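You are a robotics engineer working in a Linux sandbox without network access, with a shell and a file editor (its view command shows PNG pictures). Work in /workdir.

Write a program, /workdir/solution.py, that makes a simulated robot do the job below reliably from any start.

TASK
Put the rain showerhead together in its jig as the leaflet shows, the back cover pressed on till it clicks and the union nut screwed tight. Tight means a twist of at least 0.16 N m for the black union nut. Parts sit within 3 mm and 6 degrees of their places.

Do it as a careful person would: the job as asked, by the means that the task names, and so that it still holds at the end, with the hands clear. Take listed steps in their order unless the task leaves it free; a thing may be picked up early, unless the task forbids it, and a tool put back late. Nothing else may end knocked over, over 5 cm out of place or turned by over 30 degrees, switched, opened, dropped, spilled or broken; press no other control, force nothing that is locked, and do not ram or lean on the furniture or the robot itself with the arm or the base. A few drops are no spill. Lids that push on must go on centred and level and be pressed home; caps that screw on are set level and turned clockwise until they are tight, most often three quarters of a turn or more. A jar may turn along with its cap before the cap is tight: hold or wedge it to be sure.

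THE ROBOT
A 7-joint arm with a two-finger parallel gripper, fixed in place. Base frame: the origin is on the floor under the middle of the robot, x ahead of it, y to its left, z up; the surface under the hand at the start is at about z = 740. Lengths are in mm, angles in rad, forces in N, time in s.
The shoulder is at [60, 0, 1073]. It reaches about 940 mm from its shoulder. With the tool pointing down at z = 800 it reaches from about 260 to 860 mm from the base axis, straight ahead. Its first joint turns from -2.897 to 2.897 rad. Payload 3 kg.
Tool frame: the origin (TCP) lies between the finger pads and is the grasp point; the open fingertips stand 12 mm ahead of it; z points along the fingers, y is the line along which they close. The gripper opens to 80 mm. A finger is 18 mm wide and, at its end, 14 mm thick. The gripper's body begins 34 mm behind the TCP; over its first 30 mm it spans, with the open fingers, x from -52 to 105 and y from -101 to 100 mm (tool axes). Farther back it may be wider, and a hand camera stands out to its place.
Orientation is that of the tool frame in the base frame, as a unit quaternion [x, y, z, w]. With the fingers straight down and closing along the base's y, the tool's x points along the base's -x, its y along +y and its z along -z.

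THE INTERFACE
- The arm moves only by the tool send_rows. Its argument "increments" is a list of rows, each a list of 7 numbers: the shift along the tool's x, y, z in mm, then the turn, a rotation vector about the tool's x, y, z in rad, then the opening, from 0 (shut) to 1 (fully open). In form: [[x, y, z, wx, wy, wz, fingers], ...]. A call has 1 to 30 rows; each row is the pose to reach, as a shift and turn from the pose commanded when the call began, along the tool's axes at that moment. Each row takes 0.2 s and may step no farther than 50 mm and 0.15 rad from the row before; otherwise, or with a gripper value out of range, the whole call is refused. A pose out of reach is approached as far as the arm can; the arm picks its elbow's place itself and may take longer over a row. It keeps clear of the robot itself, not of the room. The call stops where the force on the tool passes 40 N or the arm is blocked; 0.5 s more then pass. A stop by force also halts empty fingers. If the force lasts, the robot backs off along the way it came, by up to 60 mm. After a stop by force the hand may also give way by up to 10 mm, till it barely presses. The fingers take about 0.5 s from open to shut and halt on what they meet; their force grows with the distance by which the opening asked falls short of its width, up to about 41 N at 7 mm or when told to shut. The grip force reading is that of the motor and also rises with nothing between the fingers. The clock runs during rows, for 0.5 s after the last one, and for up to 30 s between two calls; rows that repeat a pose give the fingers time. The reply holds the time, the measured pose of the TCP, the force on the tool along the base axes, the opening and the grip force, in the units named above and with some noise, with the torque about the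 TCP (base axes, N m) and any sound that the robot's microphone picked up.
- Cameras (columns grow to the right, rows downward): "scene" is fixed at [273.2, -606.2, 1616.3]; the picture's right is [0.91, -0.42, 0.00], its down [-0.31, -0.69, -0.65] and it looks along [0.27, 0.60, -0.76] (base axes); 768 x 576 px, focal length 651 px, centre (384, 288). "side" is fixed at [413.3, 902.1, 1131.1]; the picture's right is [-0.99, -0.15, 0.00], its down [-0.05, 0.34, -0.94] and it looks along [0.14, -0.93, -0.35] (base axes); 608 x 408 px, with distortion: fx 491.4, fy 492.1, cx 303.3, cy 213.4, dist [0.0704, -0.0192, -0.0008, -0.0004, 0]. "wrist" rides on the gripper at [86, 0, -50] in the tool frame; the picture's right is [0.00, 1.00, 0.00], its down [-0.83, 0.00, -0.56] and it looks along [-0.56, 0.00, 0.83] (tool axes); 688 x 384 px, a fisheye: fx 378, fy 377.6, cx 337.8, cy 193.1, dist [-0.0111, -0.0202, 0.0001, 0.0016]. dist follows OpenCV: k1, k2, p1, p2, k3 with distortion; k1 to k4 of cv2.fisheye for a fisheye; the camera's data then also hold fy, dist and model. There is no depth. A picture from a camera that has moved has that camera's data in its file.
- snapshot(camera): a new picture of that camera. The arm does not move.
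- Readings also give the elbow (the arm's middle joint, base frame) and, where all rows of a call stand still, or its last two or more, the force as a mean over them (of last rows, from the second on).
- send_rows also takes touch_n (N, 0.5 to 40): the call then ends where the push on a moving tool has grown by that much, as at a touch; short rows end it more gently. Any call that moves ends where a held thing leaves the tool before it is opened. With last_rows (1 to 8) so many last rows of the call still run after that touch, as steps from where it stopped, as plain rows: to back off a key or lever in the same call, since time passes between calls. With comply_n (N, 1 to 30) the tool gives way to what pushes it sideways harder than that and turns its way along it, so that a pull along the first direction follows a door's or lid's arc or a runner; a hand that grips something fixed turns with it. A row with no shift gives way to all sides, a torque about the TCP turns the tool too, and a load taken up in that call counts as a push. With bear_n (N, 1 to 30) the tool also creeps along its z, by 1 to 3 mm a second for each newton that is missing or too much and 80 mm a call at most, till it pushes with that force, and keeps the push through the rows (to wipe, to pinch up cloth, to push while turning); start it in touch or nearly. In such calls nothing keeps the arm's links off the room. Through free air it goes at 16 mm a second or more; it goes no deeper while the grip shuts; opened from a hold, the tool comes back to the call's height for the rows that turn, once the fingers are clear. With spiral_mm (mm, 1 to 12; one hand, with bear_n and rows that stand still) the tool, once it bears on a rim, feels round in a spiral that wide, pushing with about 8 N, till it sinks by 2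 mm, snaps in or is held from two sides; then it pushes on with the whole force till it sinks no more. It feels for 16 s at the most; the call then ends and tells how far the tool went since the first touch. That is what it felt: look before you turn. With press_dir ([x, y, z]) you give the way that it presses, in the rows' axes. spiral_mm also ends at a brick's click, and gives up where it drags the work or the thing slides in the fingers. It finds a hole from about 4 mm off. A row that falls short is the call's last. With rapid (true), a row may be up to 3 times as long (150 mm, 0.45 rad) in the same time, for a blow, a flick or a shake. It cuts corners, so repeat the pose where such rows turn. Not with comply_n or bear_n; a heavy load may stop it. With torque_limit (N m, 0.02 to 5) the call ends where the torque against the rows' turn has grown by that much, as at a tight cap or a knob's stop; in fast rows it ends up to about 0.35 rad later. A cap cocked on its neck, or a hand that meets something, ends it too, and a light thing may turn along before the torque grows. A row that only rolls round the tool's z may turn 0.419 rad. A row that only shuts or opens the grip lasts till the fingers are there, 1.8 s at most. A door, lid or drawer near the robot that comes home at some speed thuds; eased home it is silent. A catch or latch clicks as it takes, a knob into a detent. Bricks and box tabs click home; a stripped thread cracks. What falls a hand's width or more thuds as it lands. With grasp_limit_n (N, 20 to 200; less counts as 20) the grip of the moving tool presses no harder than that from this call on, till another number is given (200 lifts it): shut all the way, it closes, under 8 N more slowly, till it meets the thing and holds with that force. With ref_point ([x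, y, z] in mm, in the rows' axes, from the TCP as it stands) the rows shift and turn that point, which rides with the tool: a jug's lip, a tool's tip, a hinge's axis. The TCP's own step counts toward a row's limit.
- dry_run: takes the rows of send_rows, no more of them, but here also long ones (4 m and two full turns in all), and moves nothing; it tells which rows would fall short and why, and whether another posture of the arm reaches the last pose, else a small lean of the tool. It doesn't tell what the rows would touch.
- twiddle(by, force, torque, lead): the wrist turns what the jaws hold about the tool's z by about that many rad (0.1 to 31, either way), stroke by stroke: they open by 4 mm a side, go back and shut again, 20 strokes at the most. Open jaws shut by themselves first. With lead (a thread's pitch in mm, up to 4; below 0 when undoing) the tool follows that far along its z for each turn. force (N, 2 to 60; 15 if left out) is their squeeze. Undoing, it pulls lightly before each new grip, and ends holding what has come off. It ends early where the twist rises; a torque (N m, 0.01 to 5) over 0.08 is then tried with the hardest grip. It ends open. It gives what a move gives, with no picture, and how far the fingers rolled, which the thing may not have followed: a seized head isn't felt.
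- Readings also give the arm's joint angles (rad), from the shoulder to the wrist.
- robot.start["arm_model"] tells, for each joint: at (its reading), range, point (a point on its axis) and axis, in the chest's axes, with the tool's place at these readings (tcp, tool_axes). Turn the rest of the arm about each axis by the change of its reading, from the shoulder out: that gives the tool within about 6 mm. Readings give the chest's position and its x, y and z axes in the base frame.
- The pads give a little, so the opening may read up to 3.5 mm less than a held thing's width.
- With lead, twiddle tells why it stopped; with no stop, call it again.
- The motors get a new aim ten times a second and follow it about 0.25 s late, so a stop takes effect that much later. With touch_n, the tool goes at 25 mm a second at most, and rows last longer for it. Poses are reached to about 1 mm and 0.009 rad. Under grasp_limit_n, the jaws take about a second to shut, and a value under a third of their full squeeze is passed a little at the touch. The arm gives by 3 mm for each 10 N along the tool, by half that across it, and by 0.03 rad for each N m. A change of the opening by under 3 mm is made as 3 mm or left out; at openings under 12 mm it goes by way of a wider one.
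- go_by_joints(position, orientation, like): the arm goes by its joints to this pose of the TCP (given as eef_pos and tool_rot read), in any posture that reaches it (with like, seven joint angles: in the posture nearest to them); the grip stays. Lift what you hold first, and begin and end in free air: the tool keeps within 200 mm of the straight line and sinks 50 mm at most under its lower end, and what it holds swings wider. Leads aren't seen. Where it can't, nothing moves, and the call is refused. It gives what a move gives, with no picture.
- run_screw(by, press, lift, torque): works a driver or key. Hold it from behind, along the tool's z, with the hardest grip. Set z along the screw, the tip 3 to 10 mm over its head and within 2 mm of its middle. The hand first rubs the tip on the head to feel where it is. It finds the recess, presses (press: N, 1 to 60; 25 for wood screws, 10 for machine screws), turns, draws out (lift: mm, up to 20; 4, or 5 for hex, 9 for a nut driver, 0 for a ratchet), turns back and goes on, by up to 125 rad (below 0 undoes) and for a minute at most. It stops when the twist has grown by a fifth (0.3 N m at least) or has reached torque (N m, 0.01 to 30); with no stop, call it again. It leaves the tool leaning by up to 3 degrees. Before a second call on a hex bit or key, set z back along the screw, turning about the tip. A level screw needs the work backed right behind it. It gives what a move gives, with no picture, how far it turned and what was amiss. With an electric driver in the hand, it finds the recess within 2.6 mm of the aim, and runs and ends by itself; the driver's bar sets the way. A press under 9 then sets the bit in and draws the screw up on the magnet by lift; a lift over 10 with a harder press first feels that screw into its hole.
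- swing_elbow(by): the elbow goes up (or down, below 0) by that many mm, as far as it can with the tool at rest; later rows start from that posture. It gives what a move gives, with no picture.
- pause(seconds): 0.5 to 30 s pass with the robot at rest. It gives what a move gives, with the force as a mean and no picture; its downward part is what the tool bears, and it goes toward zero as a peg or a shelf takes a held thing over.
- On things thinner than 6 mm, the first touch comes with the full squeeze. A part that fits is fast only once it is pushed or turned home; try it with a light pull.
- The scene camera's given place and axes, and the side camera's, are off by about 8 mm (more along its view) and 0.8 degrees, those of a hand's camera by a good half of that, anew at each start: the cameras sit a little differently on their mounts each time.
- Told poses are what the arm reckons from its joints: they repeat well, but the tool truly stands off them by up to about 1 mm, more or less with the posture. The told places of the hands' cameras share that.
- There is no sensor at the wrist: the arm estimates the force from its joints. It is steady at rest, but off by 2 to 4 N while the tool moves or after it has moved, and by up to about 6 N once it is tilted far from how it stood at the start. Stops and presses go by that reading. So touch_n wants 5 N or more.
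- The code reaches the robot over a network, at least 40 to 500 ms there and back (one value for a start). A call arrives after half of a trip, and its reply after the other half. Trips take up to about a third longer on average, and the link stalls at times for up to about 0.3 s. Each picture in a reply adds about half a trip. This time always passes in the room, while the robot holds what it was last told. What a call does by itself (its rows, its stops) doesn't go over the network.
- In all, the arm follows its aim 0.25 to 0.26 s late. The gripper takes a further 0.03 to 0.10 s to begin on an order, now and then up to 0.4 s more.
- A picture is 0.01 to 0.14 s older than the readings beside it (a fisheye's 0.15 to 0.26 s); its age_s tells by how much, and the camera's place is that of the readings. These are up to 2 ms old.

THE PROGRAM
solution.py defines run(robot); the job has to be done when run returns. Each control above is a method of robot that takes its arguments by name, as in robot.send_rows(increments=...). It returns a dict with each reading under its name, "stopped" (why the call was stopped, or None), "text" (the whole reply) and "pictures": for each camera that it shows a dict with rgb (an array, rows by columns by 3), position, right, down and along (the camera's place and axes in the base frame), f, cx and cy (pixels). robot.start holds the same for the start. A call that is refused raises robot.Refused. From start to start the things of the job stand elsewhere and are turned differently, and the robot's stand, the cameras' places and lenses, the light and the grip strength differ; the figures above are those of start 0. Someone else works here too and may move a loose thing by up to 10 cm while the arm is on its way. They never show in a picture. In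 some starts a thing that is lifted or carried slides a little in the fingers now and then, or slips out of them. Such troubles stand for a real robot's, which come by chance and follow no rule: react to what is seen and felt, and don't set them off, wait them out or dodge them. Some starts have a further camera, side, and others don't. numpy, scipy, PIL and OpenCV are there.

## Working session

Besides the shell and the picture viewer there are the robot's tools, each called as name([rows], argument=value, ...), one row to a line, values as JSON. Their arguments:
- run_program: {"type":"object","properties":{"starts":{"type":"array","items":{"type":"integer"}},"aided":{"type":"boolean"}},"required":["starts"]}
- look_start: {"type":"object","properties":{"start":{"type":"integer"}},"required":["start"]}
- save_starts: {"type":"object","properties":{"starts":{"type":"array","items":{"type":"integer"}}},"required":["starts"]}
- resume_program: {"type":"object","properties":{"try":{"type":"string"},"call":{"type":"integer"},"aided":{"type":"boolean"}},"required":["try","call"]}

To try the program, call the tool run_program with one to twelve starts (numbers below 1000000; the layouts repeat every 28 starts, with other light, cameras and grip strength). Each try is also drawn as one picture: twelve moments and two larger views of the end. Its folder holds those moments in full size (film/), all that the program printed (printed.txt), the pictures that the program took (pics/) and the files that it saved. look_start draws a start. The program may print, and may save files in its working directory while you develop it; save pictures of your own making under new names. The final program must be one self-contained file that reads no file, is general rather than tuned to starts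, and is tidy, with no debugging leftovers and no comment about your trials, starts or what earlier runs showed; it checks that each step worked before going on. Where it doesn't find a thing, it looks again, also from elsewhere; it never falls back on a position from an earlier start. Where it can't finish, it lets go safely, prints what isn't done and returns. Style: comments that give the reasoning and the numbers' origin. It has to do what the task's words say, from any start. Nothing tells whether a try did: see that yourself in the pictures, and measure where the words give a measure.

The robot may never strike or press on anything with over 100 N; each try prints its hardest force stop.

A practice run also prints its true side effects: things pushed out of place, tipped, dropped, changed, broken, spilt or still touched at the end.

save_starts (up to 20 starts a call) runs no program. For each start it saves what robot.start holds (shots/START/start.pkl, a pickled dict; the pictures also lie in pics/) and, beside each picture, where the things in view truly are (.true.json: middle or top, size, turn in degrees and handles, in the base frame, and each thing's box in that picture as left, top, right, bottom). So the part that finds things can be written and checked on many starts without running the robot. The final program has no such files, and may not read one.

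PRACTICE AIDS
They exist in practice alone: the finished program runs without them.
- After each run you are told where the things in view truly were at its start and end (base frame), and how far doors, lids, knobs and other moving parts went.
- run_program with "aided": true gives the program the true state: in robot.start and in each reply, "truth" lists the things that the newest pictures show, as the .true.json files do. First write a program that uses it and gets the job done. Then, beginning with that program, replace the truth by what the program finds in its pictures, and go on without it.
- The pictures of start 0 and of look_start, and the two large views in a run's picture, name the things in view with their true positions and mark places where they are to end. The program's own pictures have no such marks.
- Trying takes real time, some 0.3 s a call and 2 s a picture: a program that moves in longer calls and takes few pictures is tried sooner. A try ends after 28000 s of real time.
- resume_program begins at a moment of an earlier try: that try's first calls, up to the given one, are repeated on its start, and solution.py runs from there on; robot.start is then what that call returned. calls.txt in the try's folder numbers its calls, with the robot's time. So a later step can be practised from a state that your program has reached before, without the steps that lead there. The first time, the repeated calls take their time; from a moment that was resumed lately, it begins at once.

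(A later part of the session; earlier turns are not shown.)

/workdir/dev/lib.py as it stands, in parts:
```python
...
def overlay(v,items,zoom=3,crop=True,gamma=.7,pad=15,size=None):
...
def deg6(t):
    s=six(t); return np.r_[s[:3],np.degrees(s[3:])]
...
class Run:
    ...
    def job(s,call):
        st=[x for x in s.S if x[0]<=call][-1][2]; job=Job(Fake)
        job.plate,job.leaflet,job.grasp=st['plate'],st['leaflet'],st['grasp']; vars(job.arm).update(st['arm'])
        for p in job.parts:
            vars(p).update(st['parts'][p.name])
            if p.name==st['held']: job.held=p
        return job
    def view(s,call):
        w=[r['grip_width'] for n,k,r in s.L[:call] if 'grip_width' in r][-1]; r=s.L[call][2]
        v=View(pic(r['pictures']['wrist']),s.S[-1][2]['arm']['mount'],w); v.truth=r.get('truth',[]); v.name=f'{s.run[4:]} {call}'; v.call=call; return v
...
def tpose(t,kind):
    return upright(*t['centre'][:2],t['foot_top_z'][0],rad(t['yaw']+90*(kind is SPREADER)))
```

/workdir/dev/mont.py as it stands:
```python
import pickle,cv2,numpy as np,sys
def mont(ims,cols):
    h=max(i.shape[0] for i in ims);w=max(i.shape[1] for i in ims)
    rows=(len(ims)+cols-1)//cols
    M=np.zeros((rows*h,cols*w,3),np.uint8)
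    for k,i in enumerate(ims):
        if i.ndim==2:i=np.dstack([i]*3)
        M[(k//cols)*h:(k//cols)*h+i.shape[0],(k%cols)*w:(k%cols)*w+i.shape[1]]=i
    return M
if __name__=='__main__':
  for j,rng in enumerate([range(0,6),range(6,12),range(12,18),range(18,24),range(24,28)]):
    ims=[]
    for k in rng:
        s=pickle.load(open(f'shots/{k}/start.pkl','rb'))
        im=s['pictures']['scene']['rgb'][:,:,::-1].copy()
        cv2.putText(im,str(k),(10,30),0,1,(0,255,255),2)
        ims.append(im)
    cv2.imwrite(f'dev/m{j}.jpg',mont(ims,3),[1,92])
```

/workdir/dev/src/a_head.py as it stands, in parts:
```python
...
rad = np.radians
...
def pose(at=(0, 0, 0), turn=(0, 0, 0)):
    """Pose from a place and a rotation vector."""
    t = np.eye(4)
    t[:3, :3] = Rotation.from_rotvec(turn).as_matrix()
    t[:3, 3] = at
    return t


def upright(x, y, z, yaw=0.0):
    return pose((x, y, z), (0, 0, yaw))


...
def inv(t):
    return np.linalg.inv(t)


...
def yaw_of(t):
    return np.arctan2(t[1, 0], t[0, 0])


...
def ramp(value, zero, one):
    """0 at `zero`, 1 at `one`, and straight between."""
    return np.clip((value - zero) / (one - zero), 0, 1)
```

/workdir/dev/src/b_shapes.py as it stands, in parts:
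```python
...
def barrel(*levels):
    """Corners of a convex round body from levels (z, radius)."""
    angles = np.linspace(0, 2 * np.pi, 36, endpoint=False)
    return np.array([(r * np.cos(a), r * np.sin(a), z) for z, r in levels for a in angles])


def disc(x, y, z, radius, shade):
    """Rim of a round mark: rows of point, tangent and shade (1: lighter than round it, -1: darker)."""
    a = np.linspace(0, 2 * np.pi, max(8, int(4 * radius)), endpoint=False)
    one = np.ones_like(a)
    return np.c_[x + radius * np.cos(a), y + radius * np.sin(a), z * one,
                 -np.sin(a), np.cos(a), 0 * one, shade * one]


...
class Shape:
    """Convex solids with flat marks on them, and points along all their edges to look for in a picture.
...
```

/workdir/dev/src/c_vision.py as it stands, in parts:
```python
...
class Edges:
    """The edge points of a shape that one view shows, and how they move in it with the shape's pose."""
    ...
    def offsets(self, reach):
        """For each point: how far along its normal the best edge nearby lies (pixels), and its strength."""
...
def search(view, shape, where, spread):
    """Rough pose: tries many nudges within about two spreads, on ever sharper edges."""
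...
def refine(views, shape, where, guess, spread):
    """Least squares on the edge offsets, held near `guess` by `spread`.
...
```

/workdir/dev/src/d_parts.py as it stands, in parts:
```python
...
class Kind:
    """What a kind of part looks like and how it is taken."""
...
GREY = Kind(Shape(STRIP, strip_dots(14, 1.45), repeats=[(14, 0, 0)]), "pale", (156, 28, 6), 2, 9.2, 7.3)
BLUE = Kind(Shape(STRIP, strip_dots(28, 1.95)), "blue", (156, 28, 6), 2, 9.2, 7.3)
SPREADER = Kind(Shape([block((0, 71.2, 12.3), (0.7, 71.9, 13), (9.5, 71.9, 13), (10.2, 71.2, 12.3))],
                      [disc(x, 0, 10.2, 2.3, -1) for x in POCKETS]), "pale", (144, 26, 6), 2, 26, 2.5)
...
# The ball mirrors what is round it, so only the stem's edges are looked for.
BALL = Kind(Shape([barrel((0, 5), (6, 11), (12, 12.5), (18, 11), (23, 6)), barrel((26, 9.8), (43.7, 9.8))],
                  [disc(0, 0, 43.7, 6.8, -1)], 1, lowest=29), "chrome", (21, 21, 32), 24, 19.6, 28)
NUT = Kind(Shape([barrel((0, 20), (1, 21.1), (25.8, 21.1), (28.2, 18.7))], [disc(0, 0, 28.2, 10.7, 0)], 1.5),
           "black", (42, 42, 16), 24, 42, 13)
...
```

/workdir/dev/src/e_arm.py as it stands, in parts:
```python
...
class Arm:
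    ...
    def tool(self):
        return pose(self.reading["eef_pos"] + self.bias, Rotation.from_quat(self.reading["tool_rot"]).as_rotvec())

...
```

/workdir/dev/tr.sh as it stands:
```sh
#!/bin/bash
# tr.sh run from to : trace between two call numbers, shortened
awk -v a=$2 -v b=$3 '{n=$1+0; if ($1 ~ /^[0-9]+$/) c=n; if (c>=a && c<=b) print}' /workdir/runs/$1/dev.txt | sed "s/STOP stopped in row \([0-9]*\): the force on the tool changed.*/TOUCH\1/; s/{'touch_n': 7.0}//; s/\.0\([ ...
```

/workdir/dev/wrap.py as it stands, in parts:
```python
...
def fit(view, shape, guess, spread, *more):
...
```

View /workdir/dev/o.png

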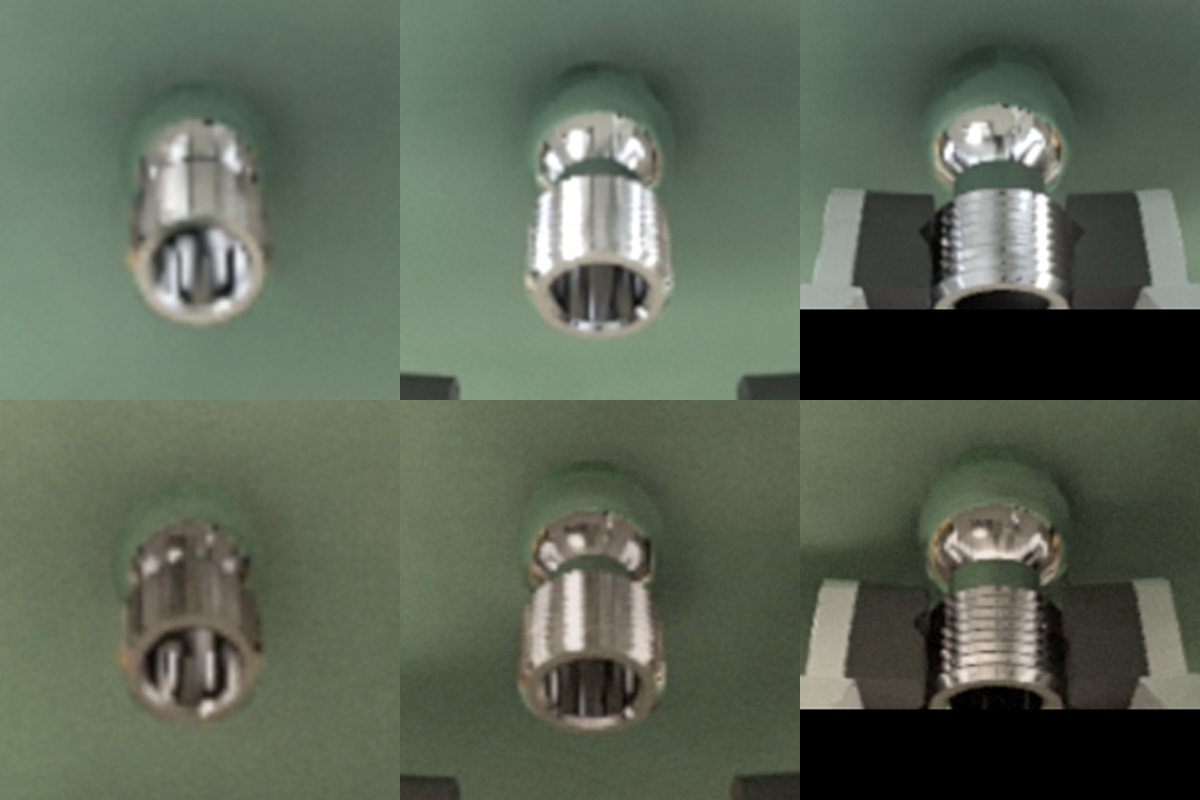

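```bash
cd /workdir; cat >> dev/lib.py <<'E'
def tune(make,x0,groups,steps,rounds=2):
    """coordinate descent on shape parameters; groups: (views, pose, spread)"""
    def cost(x,poses):
        sh=make(x); tot=0;new=[]
        for (V,g,sp),w in zip(groups,poses):
            w=refine(V,sh,w,g,np.r_[sp[:3],rad(sp[3:])]+1e-4)[0]; new.append(w)
            for v in V:
                e=Edges(v,sh,w)
                if len(e.uv)<8: continue
                m,s=e.offsets(1.5); tot-=(ramp(s,.02,.12)/(1+(m/.7)**2)).mean()
        return tot/sum(len(g[0]) for g in groups),new
    x=np.array(x0,float); c,poses=cost(x,[g[1] for g in groups]); print(c)
    for r in range(rounds):
        for i,st in enumerate(steps):
            for sg in (1,-1):
                while st:
                    y=x.copy(); y[i]+=sg*st/(1+r); c2,p2=cost(y,poses)
                    if c2<c-2e-4: x,c,poses=y,c2,p2
                    else: break
        print(round(c,4),x,flush=True)
    return x,poses
E
cat > dev/t11.py <<'E'
exec(open('/workdir/dev/lib.py').read())
G=[]
for run,cs in (('019_start2',(225,227,231,233,238)),('019_start6',(225,227,231))):
    R=Run(run); V=[R.view(c) for c in cs]; t=[t for t in V[0].truth if 'ball' in t['name']][0]
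    G.append((V,tpose(t,BALL),np.array((1,1,.1,0,0,0))))
def make(x):
    r,rt,top,bore,zb,rb=x
    return Shape([barrel((0, 5), (6, 11), (12, 12.5), (18, 11), (23, 6)), barrel((zb,rb),(zb+1.5,r),(top-1.5,r),(top,rt))],[disc(0,0,top,bore,-1)],1,lowest=24)
x,P=tune(make,(10,9.3,44,6.8,26,9.3),G,(.3,.3,.4,.3,.6,.3))
ims=[overlay(v,[(make(x),w)],size=(300,330),pad=25,gamma=.8) for (V,_,_),w in zip(G,P) for v in V]
for (V,g,_),w in zip(G,P):
    print(w[:3,3],g[:3,3],[(fit(v,make(x),w@pose((2,-1,0)),(3,3,.4,0,0,0))[0][:2,3]-w[:2,3]).round(1).tolist()+[round(fit(v,make(x),w,(3,3,.4,0,0,0))[1],2)] for v in V])
cv2.imwrite('/workdir/dev/o.png',mont(ims,4))
E
python dev/t11.py
```

```text
-0.3228971830736776
-0.3785 [10.   9.6 44.4  6.5 25.4  9. ]
-0.3933 [10.    9.3  44.6   6.35 25.4   8.85]
[ 492.91 -405.38  740.01] [ 493. -405.  740.] [[-0.3, 0.1, np.float64(0.74)], [0.5, -0.2, np.float64(0.65)], [-0.1, 0.0, np.float64(0.57)], [0.3, -0.0, np.float64(0.64)], [-0.1, 0.9, np.float64(0.87)]]
[ 548.72 -270.4   739.94] [ 549. -269.  740.] [[0.2, -0.3, np.float64(0.66)], [0.3, 0.1, np.float64(0.67)], [-0.1, -0.7, np.float64(0.79)]]
```

View /workdir/dev/o.png

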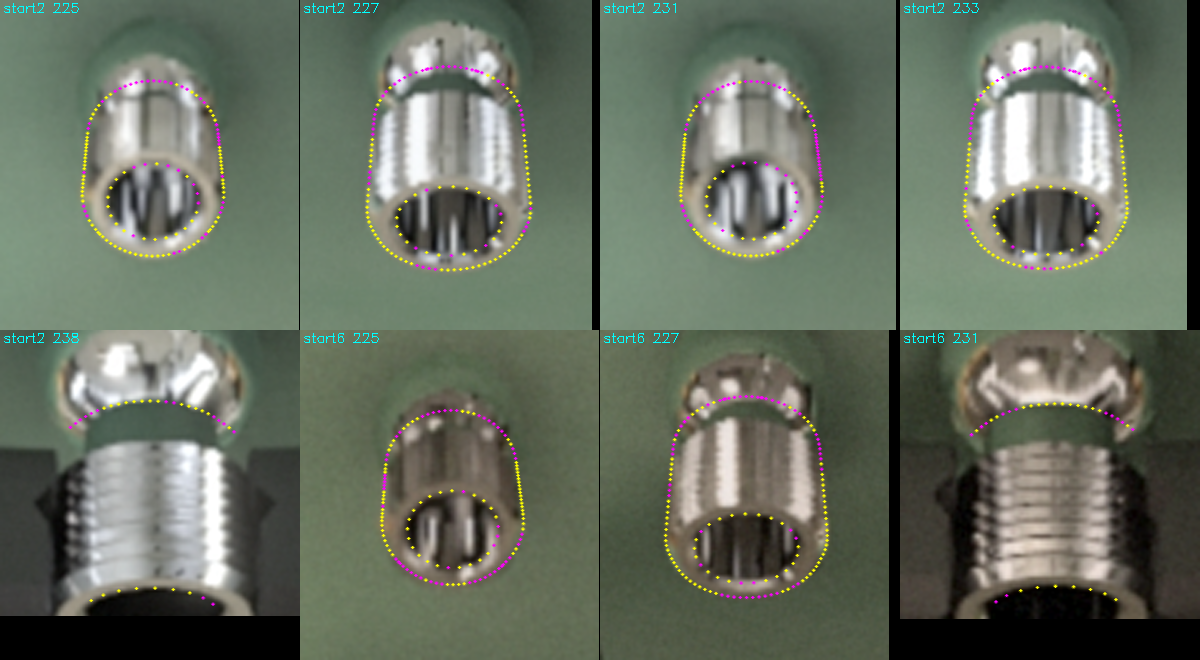

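```bash
cd /workdir; python - <<'E'
s=open('dev/t11.py').read()
a=s.index("def make"); b=s.index("ims=[")
s=s[:a]+'''def make(x):
    r,rt,top,bore,zb,rb,zw,rw=x
    return Shape([barrel((0, 5), (6, 11), (12, 12.5), (18, 11), (22, 7)), barrel((zw,rw),(zb,rw)), barrel((zb,rb),(zb+1,r),(top-1.5,r),(top,rt))],[disc(0,0,top,bore,-1)],1,lowest=22.1)
x,P=tune(make,(10,9.3,44.2,6.4,30,9.3,23.3,6.8),G,(.3,.3,.3,.3,.6,.3,.4,.3))
'''+s[b:]
open('dev/t11.py','w').write(s)
E
python dev/t11.py | sed 's/np.float64//g'
```

```text
-0.49365582687245124
-0.4984 [10.   9.3 44.2  6.1 30.   9.  23.3  6.8]
-0.5066 [10.    9.3  44.2   6.25 30.    9.15 23.3   6.8 ]
[ 493.34 -405.49  740.05] [ 493. -405.  740.] [[-0.3, -0.0, (0.72)], [-0.0, -0.1, (0.75)], [-0.1, -0.0, (0.64)], [-0.1, 0.1, (0.8)], [-0.3, 0.5, (0.97)]]
[ 549.05 -270.46  739.98] [ 549. -269.  740.] [[0.4, -0.2, (0.67)], [-0.1, 0.2, (0.81)], [-0.1, -0.3, (0.98)]]
```

```bash
cd /workdir; python - <<'E'
p='dev/src/d_parts.py'; s=open(p).read()
a=s.index("BALL = Kind("); b=s.index("NUT = Kind(")
s=s[:a]+'''BALL = Kind(Shape([barrel((0, 5), (6, 11), (12, 12.5), (18, 11), (22, 7)), barrel((23.3, 6.8), (30, 6.8)),
                   barrel((30, 9.1), (31, 10), (42.7, 10), (44.2, 9.3))], [disc(0, 0, 44.2, 6.25, -1)], 1, lowest=23),
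            "chrome", (21, 21, 32), 24, 19.6, 32)
'''+s[b:]
open(p,'w').write(s)
E
cat > dev/t12.py <<'E'
exec(open('/workdir/dev/lib.py').read())
R=Run('019_start1'); ims=[]
w=fit(R.view(109),GREY.shape,upright(469.2,410.5,740,rad(66.8)),(1,1,.4,0,0,1))[0]
v=R.view(113)
w2,s=refine([v],GREY.shape,w,w,np.array([1,1,.01,1e-4,1e-4,.02])); print(deg6(inv(w)@w2),s)
cv2.imwrite('/workdir/dev/o.png',overlay(v,[(GREY.shape,w2)],size=(900,900),pad=25,gamma=.8))
E
python dev/t12.py
```

```text
[ 0.2   1.02 -0.    0.   -0.    0.42] 0.4291350217323487
```

View /workdir/dev/o.png

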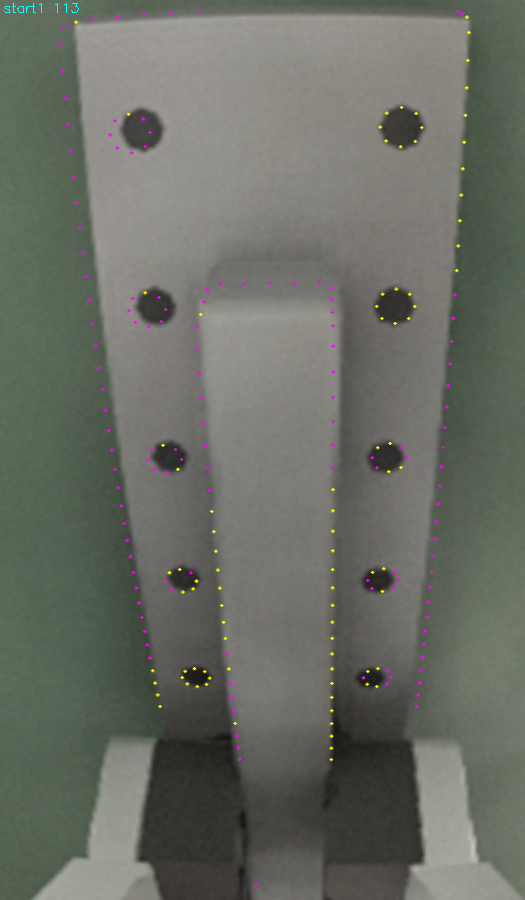

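```bash
cd /workdir; cat > dev/t12.py <<'E'
exec(open('/workdir/dev/lib.py').read())
import re
for run in ('019_start1','019_start2','019_start3','019_start5'):
    R=Run(run); print(run,deg6(R.S[-1][2]['arm']['mount']))
    n=0
    for l in open(f'runs/{run}/dev.txt'):
        m=re.match(r'\s*(\d+) FIT (follow_up|check_grip).*true (\w+) \[(.*?)\].*\[740',l)
        if not m or m[3] not in('grey','blue','white'): continue
        v=R.view(int(m[1])); c=np.array(eval(m[4])); t=min(v.truth,key=lambda t:np.linalg.norm(t['centre']-c)); kind={'grey':GREY,'blue':BLUE,'white':SPREADER}[m[3]]
        g=tpose(t,kind)
        if (v.eye-g[:3,3])@g[:3,0]<0: g=g@upright(0,0,0,np.pi)
        w,s=refine([v],kind.shape,search(v,kind.shape,g,np.array([1,1,1,.01,.02,.01])),g,np.array([3,3,5,.03,.05,.02]))
        print('  ',m[1],m[3],'dist %.0f s %.2f'%(np.linalg.norm(v.eye-c),s),deg6(inv(g)@w).round(1))
        n+=1
        if n>=6: break
E
python dev/t12.py
```

```text
019_start1 [ 3.64 -0.45  3.82 -0.18 -0.15  0.32]
   31 grey dist 187 s 0.96 [-1.  -0.5  0.2  0.8 -0.1  0.1]
   33 grey dist 141 s 0.91 [-0.8 -0.6  0.   0.3 -0.   0.1]
   38 grey dist 120 s 0.81 [-3.1 -0.3 -0.4 -0.6  1.9  0.1]
   52 blue dist 185 s 0.96 [-1.1 -0.1 -0.   0.7 -0.4 -0.4]
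   54 blue dist 140 s 0.90 [-1.4 -0.2 -0.   1.  -0.1 -0.4]
   59 blue dist 120 s 0.77 [-2.6 -1.  -0.3 -0.8  2.  -0.2]
019_start2 [-1.27 -3.02  1.13 -0.43 -0.14 -0.07]
   31 grey dist 191 s 0.95 [ 1.1  0.6  1.1  0.6 -0.3 -0.4]
   33 grey dist 146 s 0.97 [ 0.5  0.6  0.3  0.6 -0.1 -0.4]
   37 grey dist 126 s 0.76 [-1.3  1.6  1.3  3.3  1.8  0.1]
   47 blue dist 189 s 0.95 [ 1.2  1.3  1.   0.8 -0.3 -0.1]
   49 blue dist 146 s 0.90 [ 0.9  1.5  0.5  0.2 -0.1 -0.1]
   53 blue dist 126 s 0.79 [-0.8  0.8  0.6  0.7  1.9 -0. ]
019_start3 [-0.97  1.6  -7.34  0.09 -0.24 -0.06]
   31 grey dist 187 s 0.99 [ 0.5 -0.4  0.5  0.7 -0.4 -0.3]
   33 grey dist 138 s 0.93 [ 0.2 -0.4  0.3  0.3 -0.2 -0.3]
   37 grey dist 113 s 0.79 [-1.3 -1.3  0.4  0.7  2.   0.3]
   47 blue dist 198 s 0.93 [ 0.4 -0.7  0.9  0.8 -0.4 -0.3]
   49 blue dist 152 s 0.96 [ 0.2 -0.5  0.3  0.3 -0.3 -0.2]
   54 blue dist 130 s 0.88 [-1.7 -1.1 -0.4 -0.4  1.7 -0.2]
019_start5 [-0.87  1.33 -6.35  0.57  0.18 -0.33]
   31 grey dist 196 s 0.95 [-0.3  2.3  0.9  1.  -0.3 -0.2]
   33 grey dist 151 s 0.96 [-0.2  2.   0.7  0.7 -0.  -0.2]
   38 grey dist 130 s 0.86 [-1.6  1.7  0.7 -0.2  2.5 -0.3]
   49 blue dist 196 s 0.86 [-0.1  0.1  3.7  0.9 -1.3 -0.2]
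   51 blue dist 150 s 0.90 [-2.   0.1  0.9 -0.1 -0.1 -0.3]
   57 blue dist 197 s 0.81 [-0.1  0.2  4.8  1.  -1.4 -0.3]
```

```bash
cd /workdir; cat > dev/t12.py <<'E'
exec(open('/workdir/dev/lib.py').read())
import re
def scaled(sh,k,sp):
    k=np.array(k); return Shape([s*k for s in sh.solids],[np.c_[m[:,:3]*k,m[:,3:]] for m in sh.marks],sp)
ims=[]
for run in ('019_start1','019_start2','019_start3','019_start5','019_start6'):
    R=Run(run); n={}
    for l in open(f'runs/{run}/dev.txt'):
        m=re.match(r'\s*(\d+) FIT (check_grip).*true (\w+) \[(.*?)\].*\[740',l)
        if not m or m[3] not in('grey','red') or n.get(m[3]): continue
        n[m[3]]=1; c=int(m[1]); v=R.view(c); j=R.job(c); kind=j.held.kind; g=v.tool@inv(j.grasp); g=upright(*g[:2,3],740,yaw_of(g))
        red=m[3]=='red'
        x,P=tune(lambda x:scaled(kind.shape,x,1 if red else 2),(1.05,.85,1) if red else (1,.96,1),[([v],g,np.array((2,1,.3,1,.3,1*(not red))))],(.03*red,.03 if red else .01,.03*red))
        print(run,m[3],R.L[c-1][2]['grip_width'],R.L[c-1][2]['grip_force'],(x*100).round(1))
        if red: ims.append(overlay(v,[(scaled(kind.shape,x,1),P[0])],size=(330,330),pad=20))
cv2.imwrite('/workdir/dev/o.png',mont(ims,3))
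E
python dev/t12.py | grep start
```

```text
019_start1 grey 8.7 41.1 [100.   96.5 100. ]
019_start2 grey 8.7 42.5 [100.   97.5 100. ]
019_start2 red 15.6 3.7 [ 99.  82. 100.]
019_start3 grey 8.8 36.4 [100.  96. 100.]
019_start5 grey 8.6 46.4 [100.   96.5 100. ]
019_start6 grey 8.4 44.4 [100.   97.5 100. ]
019_start6 red 16.6 1.7 [102.   92.5  98.5]
```

View /workdir/dev/o.png

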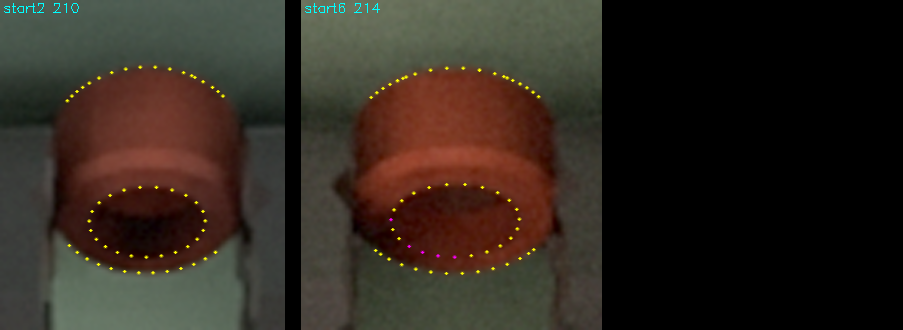

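```bash
cd /workdir; dev/tr.sh 019_start3 213 262 170 | grep "FIT\|lower\|seated"; grep "mount\|FIT measure_head" runs/019_start3/dev.txt | head -14 | cut -c1-100
```

```text
 213 FIT measure_head s=0.72 d=[-0.5 0.1 -0.4 0.0 0.1 -0] 
 213 FIT inspect s=0.90 d=[0.2 -0.4 1.1 0.0 0.5 -0.3] est [643.4,-145.5,787.5] true shower [644,-144,788] 0.0 0 [761,815]
 seated [-0.4 -0.2 12.9 0.4 0.4 -90.3]
 215 FIT follow_up s=0.93 d=[0.1 -0.7 -0.3 0.0 -0.0 0] est [486.3,-192.9,745.7] true green [487,-192,746] -129.0 0 [740,752]
 217 FIT follow_up s=1.00 d=[0.6 -0.1 0.0 -0.0 -0.0 -0] est [486.9,-193,745.7] true green [487,-192,746] -129.0 0 [740,752]
 219 t=337 lower<take n=8 p=[488.2,-192.7,755.8] F=[0.5,-1.4,1.1] w=32.0/0.0 
 221 FIT check_grip s=1.00 d=[-0.1 -0.0 0.4 0.0 -0.3 0] est [486.6,-193.4,745.8] true green [487,-193,746] -129.0 0 [740,752]
 223 FIT check_grip s=1.00 d=[-0.4 0.0 0.2 -0.0 -0.6 0] est [642.6,-146.1,842.8] true green [644,-146,843] -114.0 0 [837,849]
 223 FIT measure_head s=0.90 d=[-0.1 0.4 0.2 -0.1 0.0 0] 
 226 t=346 lower<put n=4 p=[645.6,-144.2,827] F=[2.2,0,4.5] w=17.9/36.1 
 228 FIT check_grip s=1.00 d=[-0.2 -0.0 0.2 -0.0 -0.4 -0] est [642.9,-144.6,841.4] true green [644,-144,841] -113.0 1 [835,847]
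 228 FIT measure_head s=0.88 d=[-0.4 0.0 0.2 -0.0 -0.0 0] 
 232 t=352 lower<put n=4 p=[644.8,-143.4,827.9] F=[-0.5,-1.1,1.1] w=18.5/35.9 pop TOUCH4
 234 FIT check_grip s=1.00 d=[-0.1 -0.0 0.1 -0.0 -0.2 0] est [641.9,-144.2,842.6] true green [643,-143,842] -113.0 1 [836,849]
 234 FIT measure_head s=0.86 d=[-0.0 0.2 0.6 -0.1 -0.4 -0.1] 
 237 t=357 lower<put n=4 p=[646.4,-143.1,830.4] F=[-0.9,-1,2.4] w=18.5/35.7 TOUCH4
 239 FIT check_grip s=1.00 d=[-0.0 0.0 0.0 0.0 -0.1 0] est [643.4,-143.7,843.7] true green [645,-143,843] -113.0 2 [837,850]
 239 FIT measure_head s=0.88 d=[-0.1 0.1 -0.0 -0.1 -0.3 0] 
 241 t=361 lower<put n=4 p=[644.7,-144.2,828] F=[0.4,-1.1,1] w=18.5/35.8 TOUCH4
 243 FIT check_grip s=1.00 d=[0.0 0.0 -0.0 0.0 -0.0 0] est [641.5,-144.6,843.1] true green [643,-144,843] -113.0 1 [837,849]
 243 FIT measure_head s=0.88 d=[-0.2 0.0 -0.1 -0.1 -0.3 0] 
 245 t=365 lower<put n=4 p=[645,-143.1,828.8] F=[0.1,-2.3,0] w=18.5/35.9 TOUCH4
 247 FIT check_grip s=1.00 d=[0.0 -0.0 0.0 0.0 -0.1 0] est [642.5,-143.7,844.1] true green [644,-143,844] -113.0 1 [837,850]
 247 FIT measure_head s=0.85 d=[0.4 0.2 0.3 -0.1 -0.3 -0] 
 251 t=371 lower<put n=4 p=[646.1,-144.4,829.7] F=[0.6,-1.8,0.7] w=18.5/36.1 TOUCH4
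 253 FIT check_grip s=1.00 d=[0.0 0.0 -0.0 0.0 -0.0 0] est [643.3,-145,843.4] true green [645,-144,843] -113.0 1 [837,850]
 253 FIT measure_head s=0.91 d=[-0.2 -0.3 -0.4 -0.1 -0.4 0.1] 
 256 t=376 lower<put n=4 p=[647.1,-143.1,830.7] F=[-1.2,-2,2.3] w=18.5/36.1 TOUCH4
 258 FIT check_grip s=1.00 d=[0.1 0.0 -0.0 0.0 0.1 0] est [644.7,-143.8,843.5] true green [646,-143,843] -113.0 2 [837,850]
 258 FIT measure_head s=0.84 d=[-0.2 -0.2 -0.0 -0.1 -0.3 -0.1] 
 261 t=381 lower<put n=4 p=[644.5,-144.1,827.7] F=[-0.1,0.2,2.5] w=18.5/36.3 TOUCH4
   mount [-1.0 1.6 -7.3 0.1 -0.2 -0.1] plate [642.2 -144.5 750.1 0.0 0.0 90.1]
  39 FIT measure_head s=0.98 d=[0.5 0.2 -0.1 0.0 0.0 0.0] 
  45 FIT measure_head s=1.00 d=[-0.0 1.6 2.6 1.3 0.0 -0.1] 
  56 FIT measure_head s=0.78 d=[-0.0 -0.0 0.2 1.1 0.3 -0.1] 
  66 FIT measure_head s=0.82 d=[-0.3 -1.4 -3.0 -0.1 0.0 0.3] 
  77 FIT measure_head s=0.94 d=[0.6 0.4 -0.7 -0.5 -0.1 0.1] 
  85 FIT measure_head s=0.92 d=[0.0 -0.8 -0.0 -0.5 -0.1 -0.0] 
  90 FIT measure_head s=0.92 d=[0.1 -0.2 0.0 -0.5 -0.1 -0.0] 
  96 FIT measure_head s=0.99 d=[-0.6 0.5 -0.3 -0.7 -0.0 0.0] 
  106 FIT measure_head s=0.52 d=[0.0 -0.1 0.3 -0.2 0.2 0.1] 
  111 FIT measure_head s=0.52 d=[-0.2 -0.5 0.2 -0.2 0.2 -0.1] 
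  117 FIT measure_head s=0.52 d=[0.2 -0.3 0.3 -0.2 0.2 0.0] 
  125 FIT measure_head s=0.98 d=[-0.2 -0.3 -0.6 -0.5 0.0 0.1] 
  137 FIT measure_head s=0.74 d=[-0.3 -0.5 0.3 -0.1 0.1 0.2] 
```

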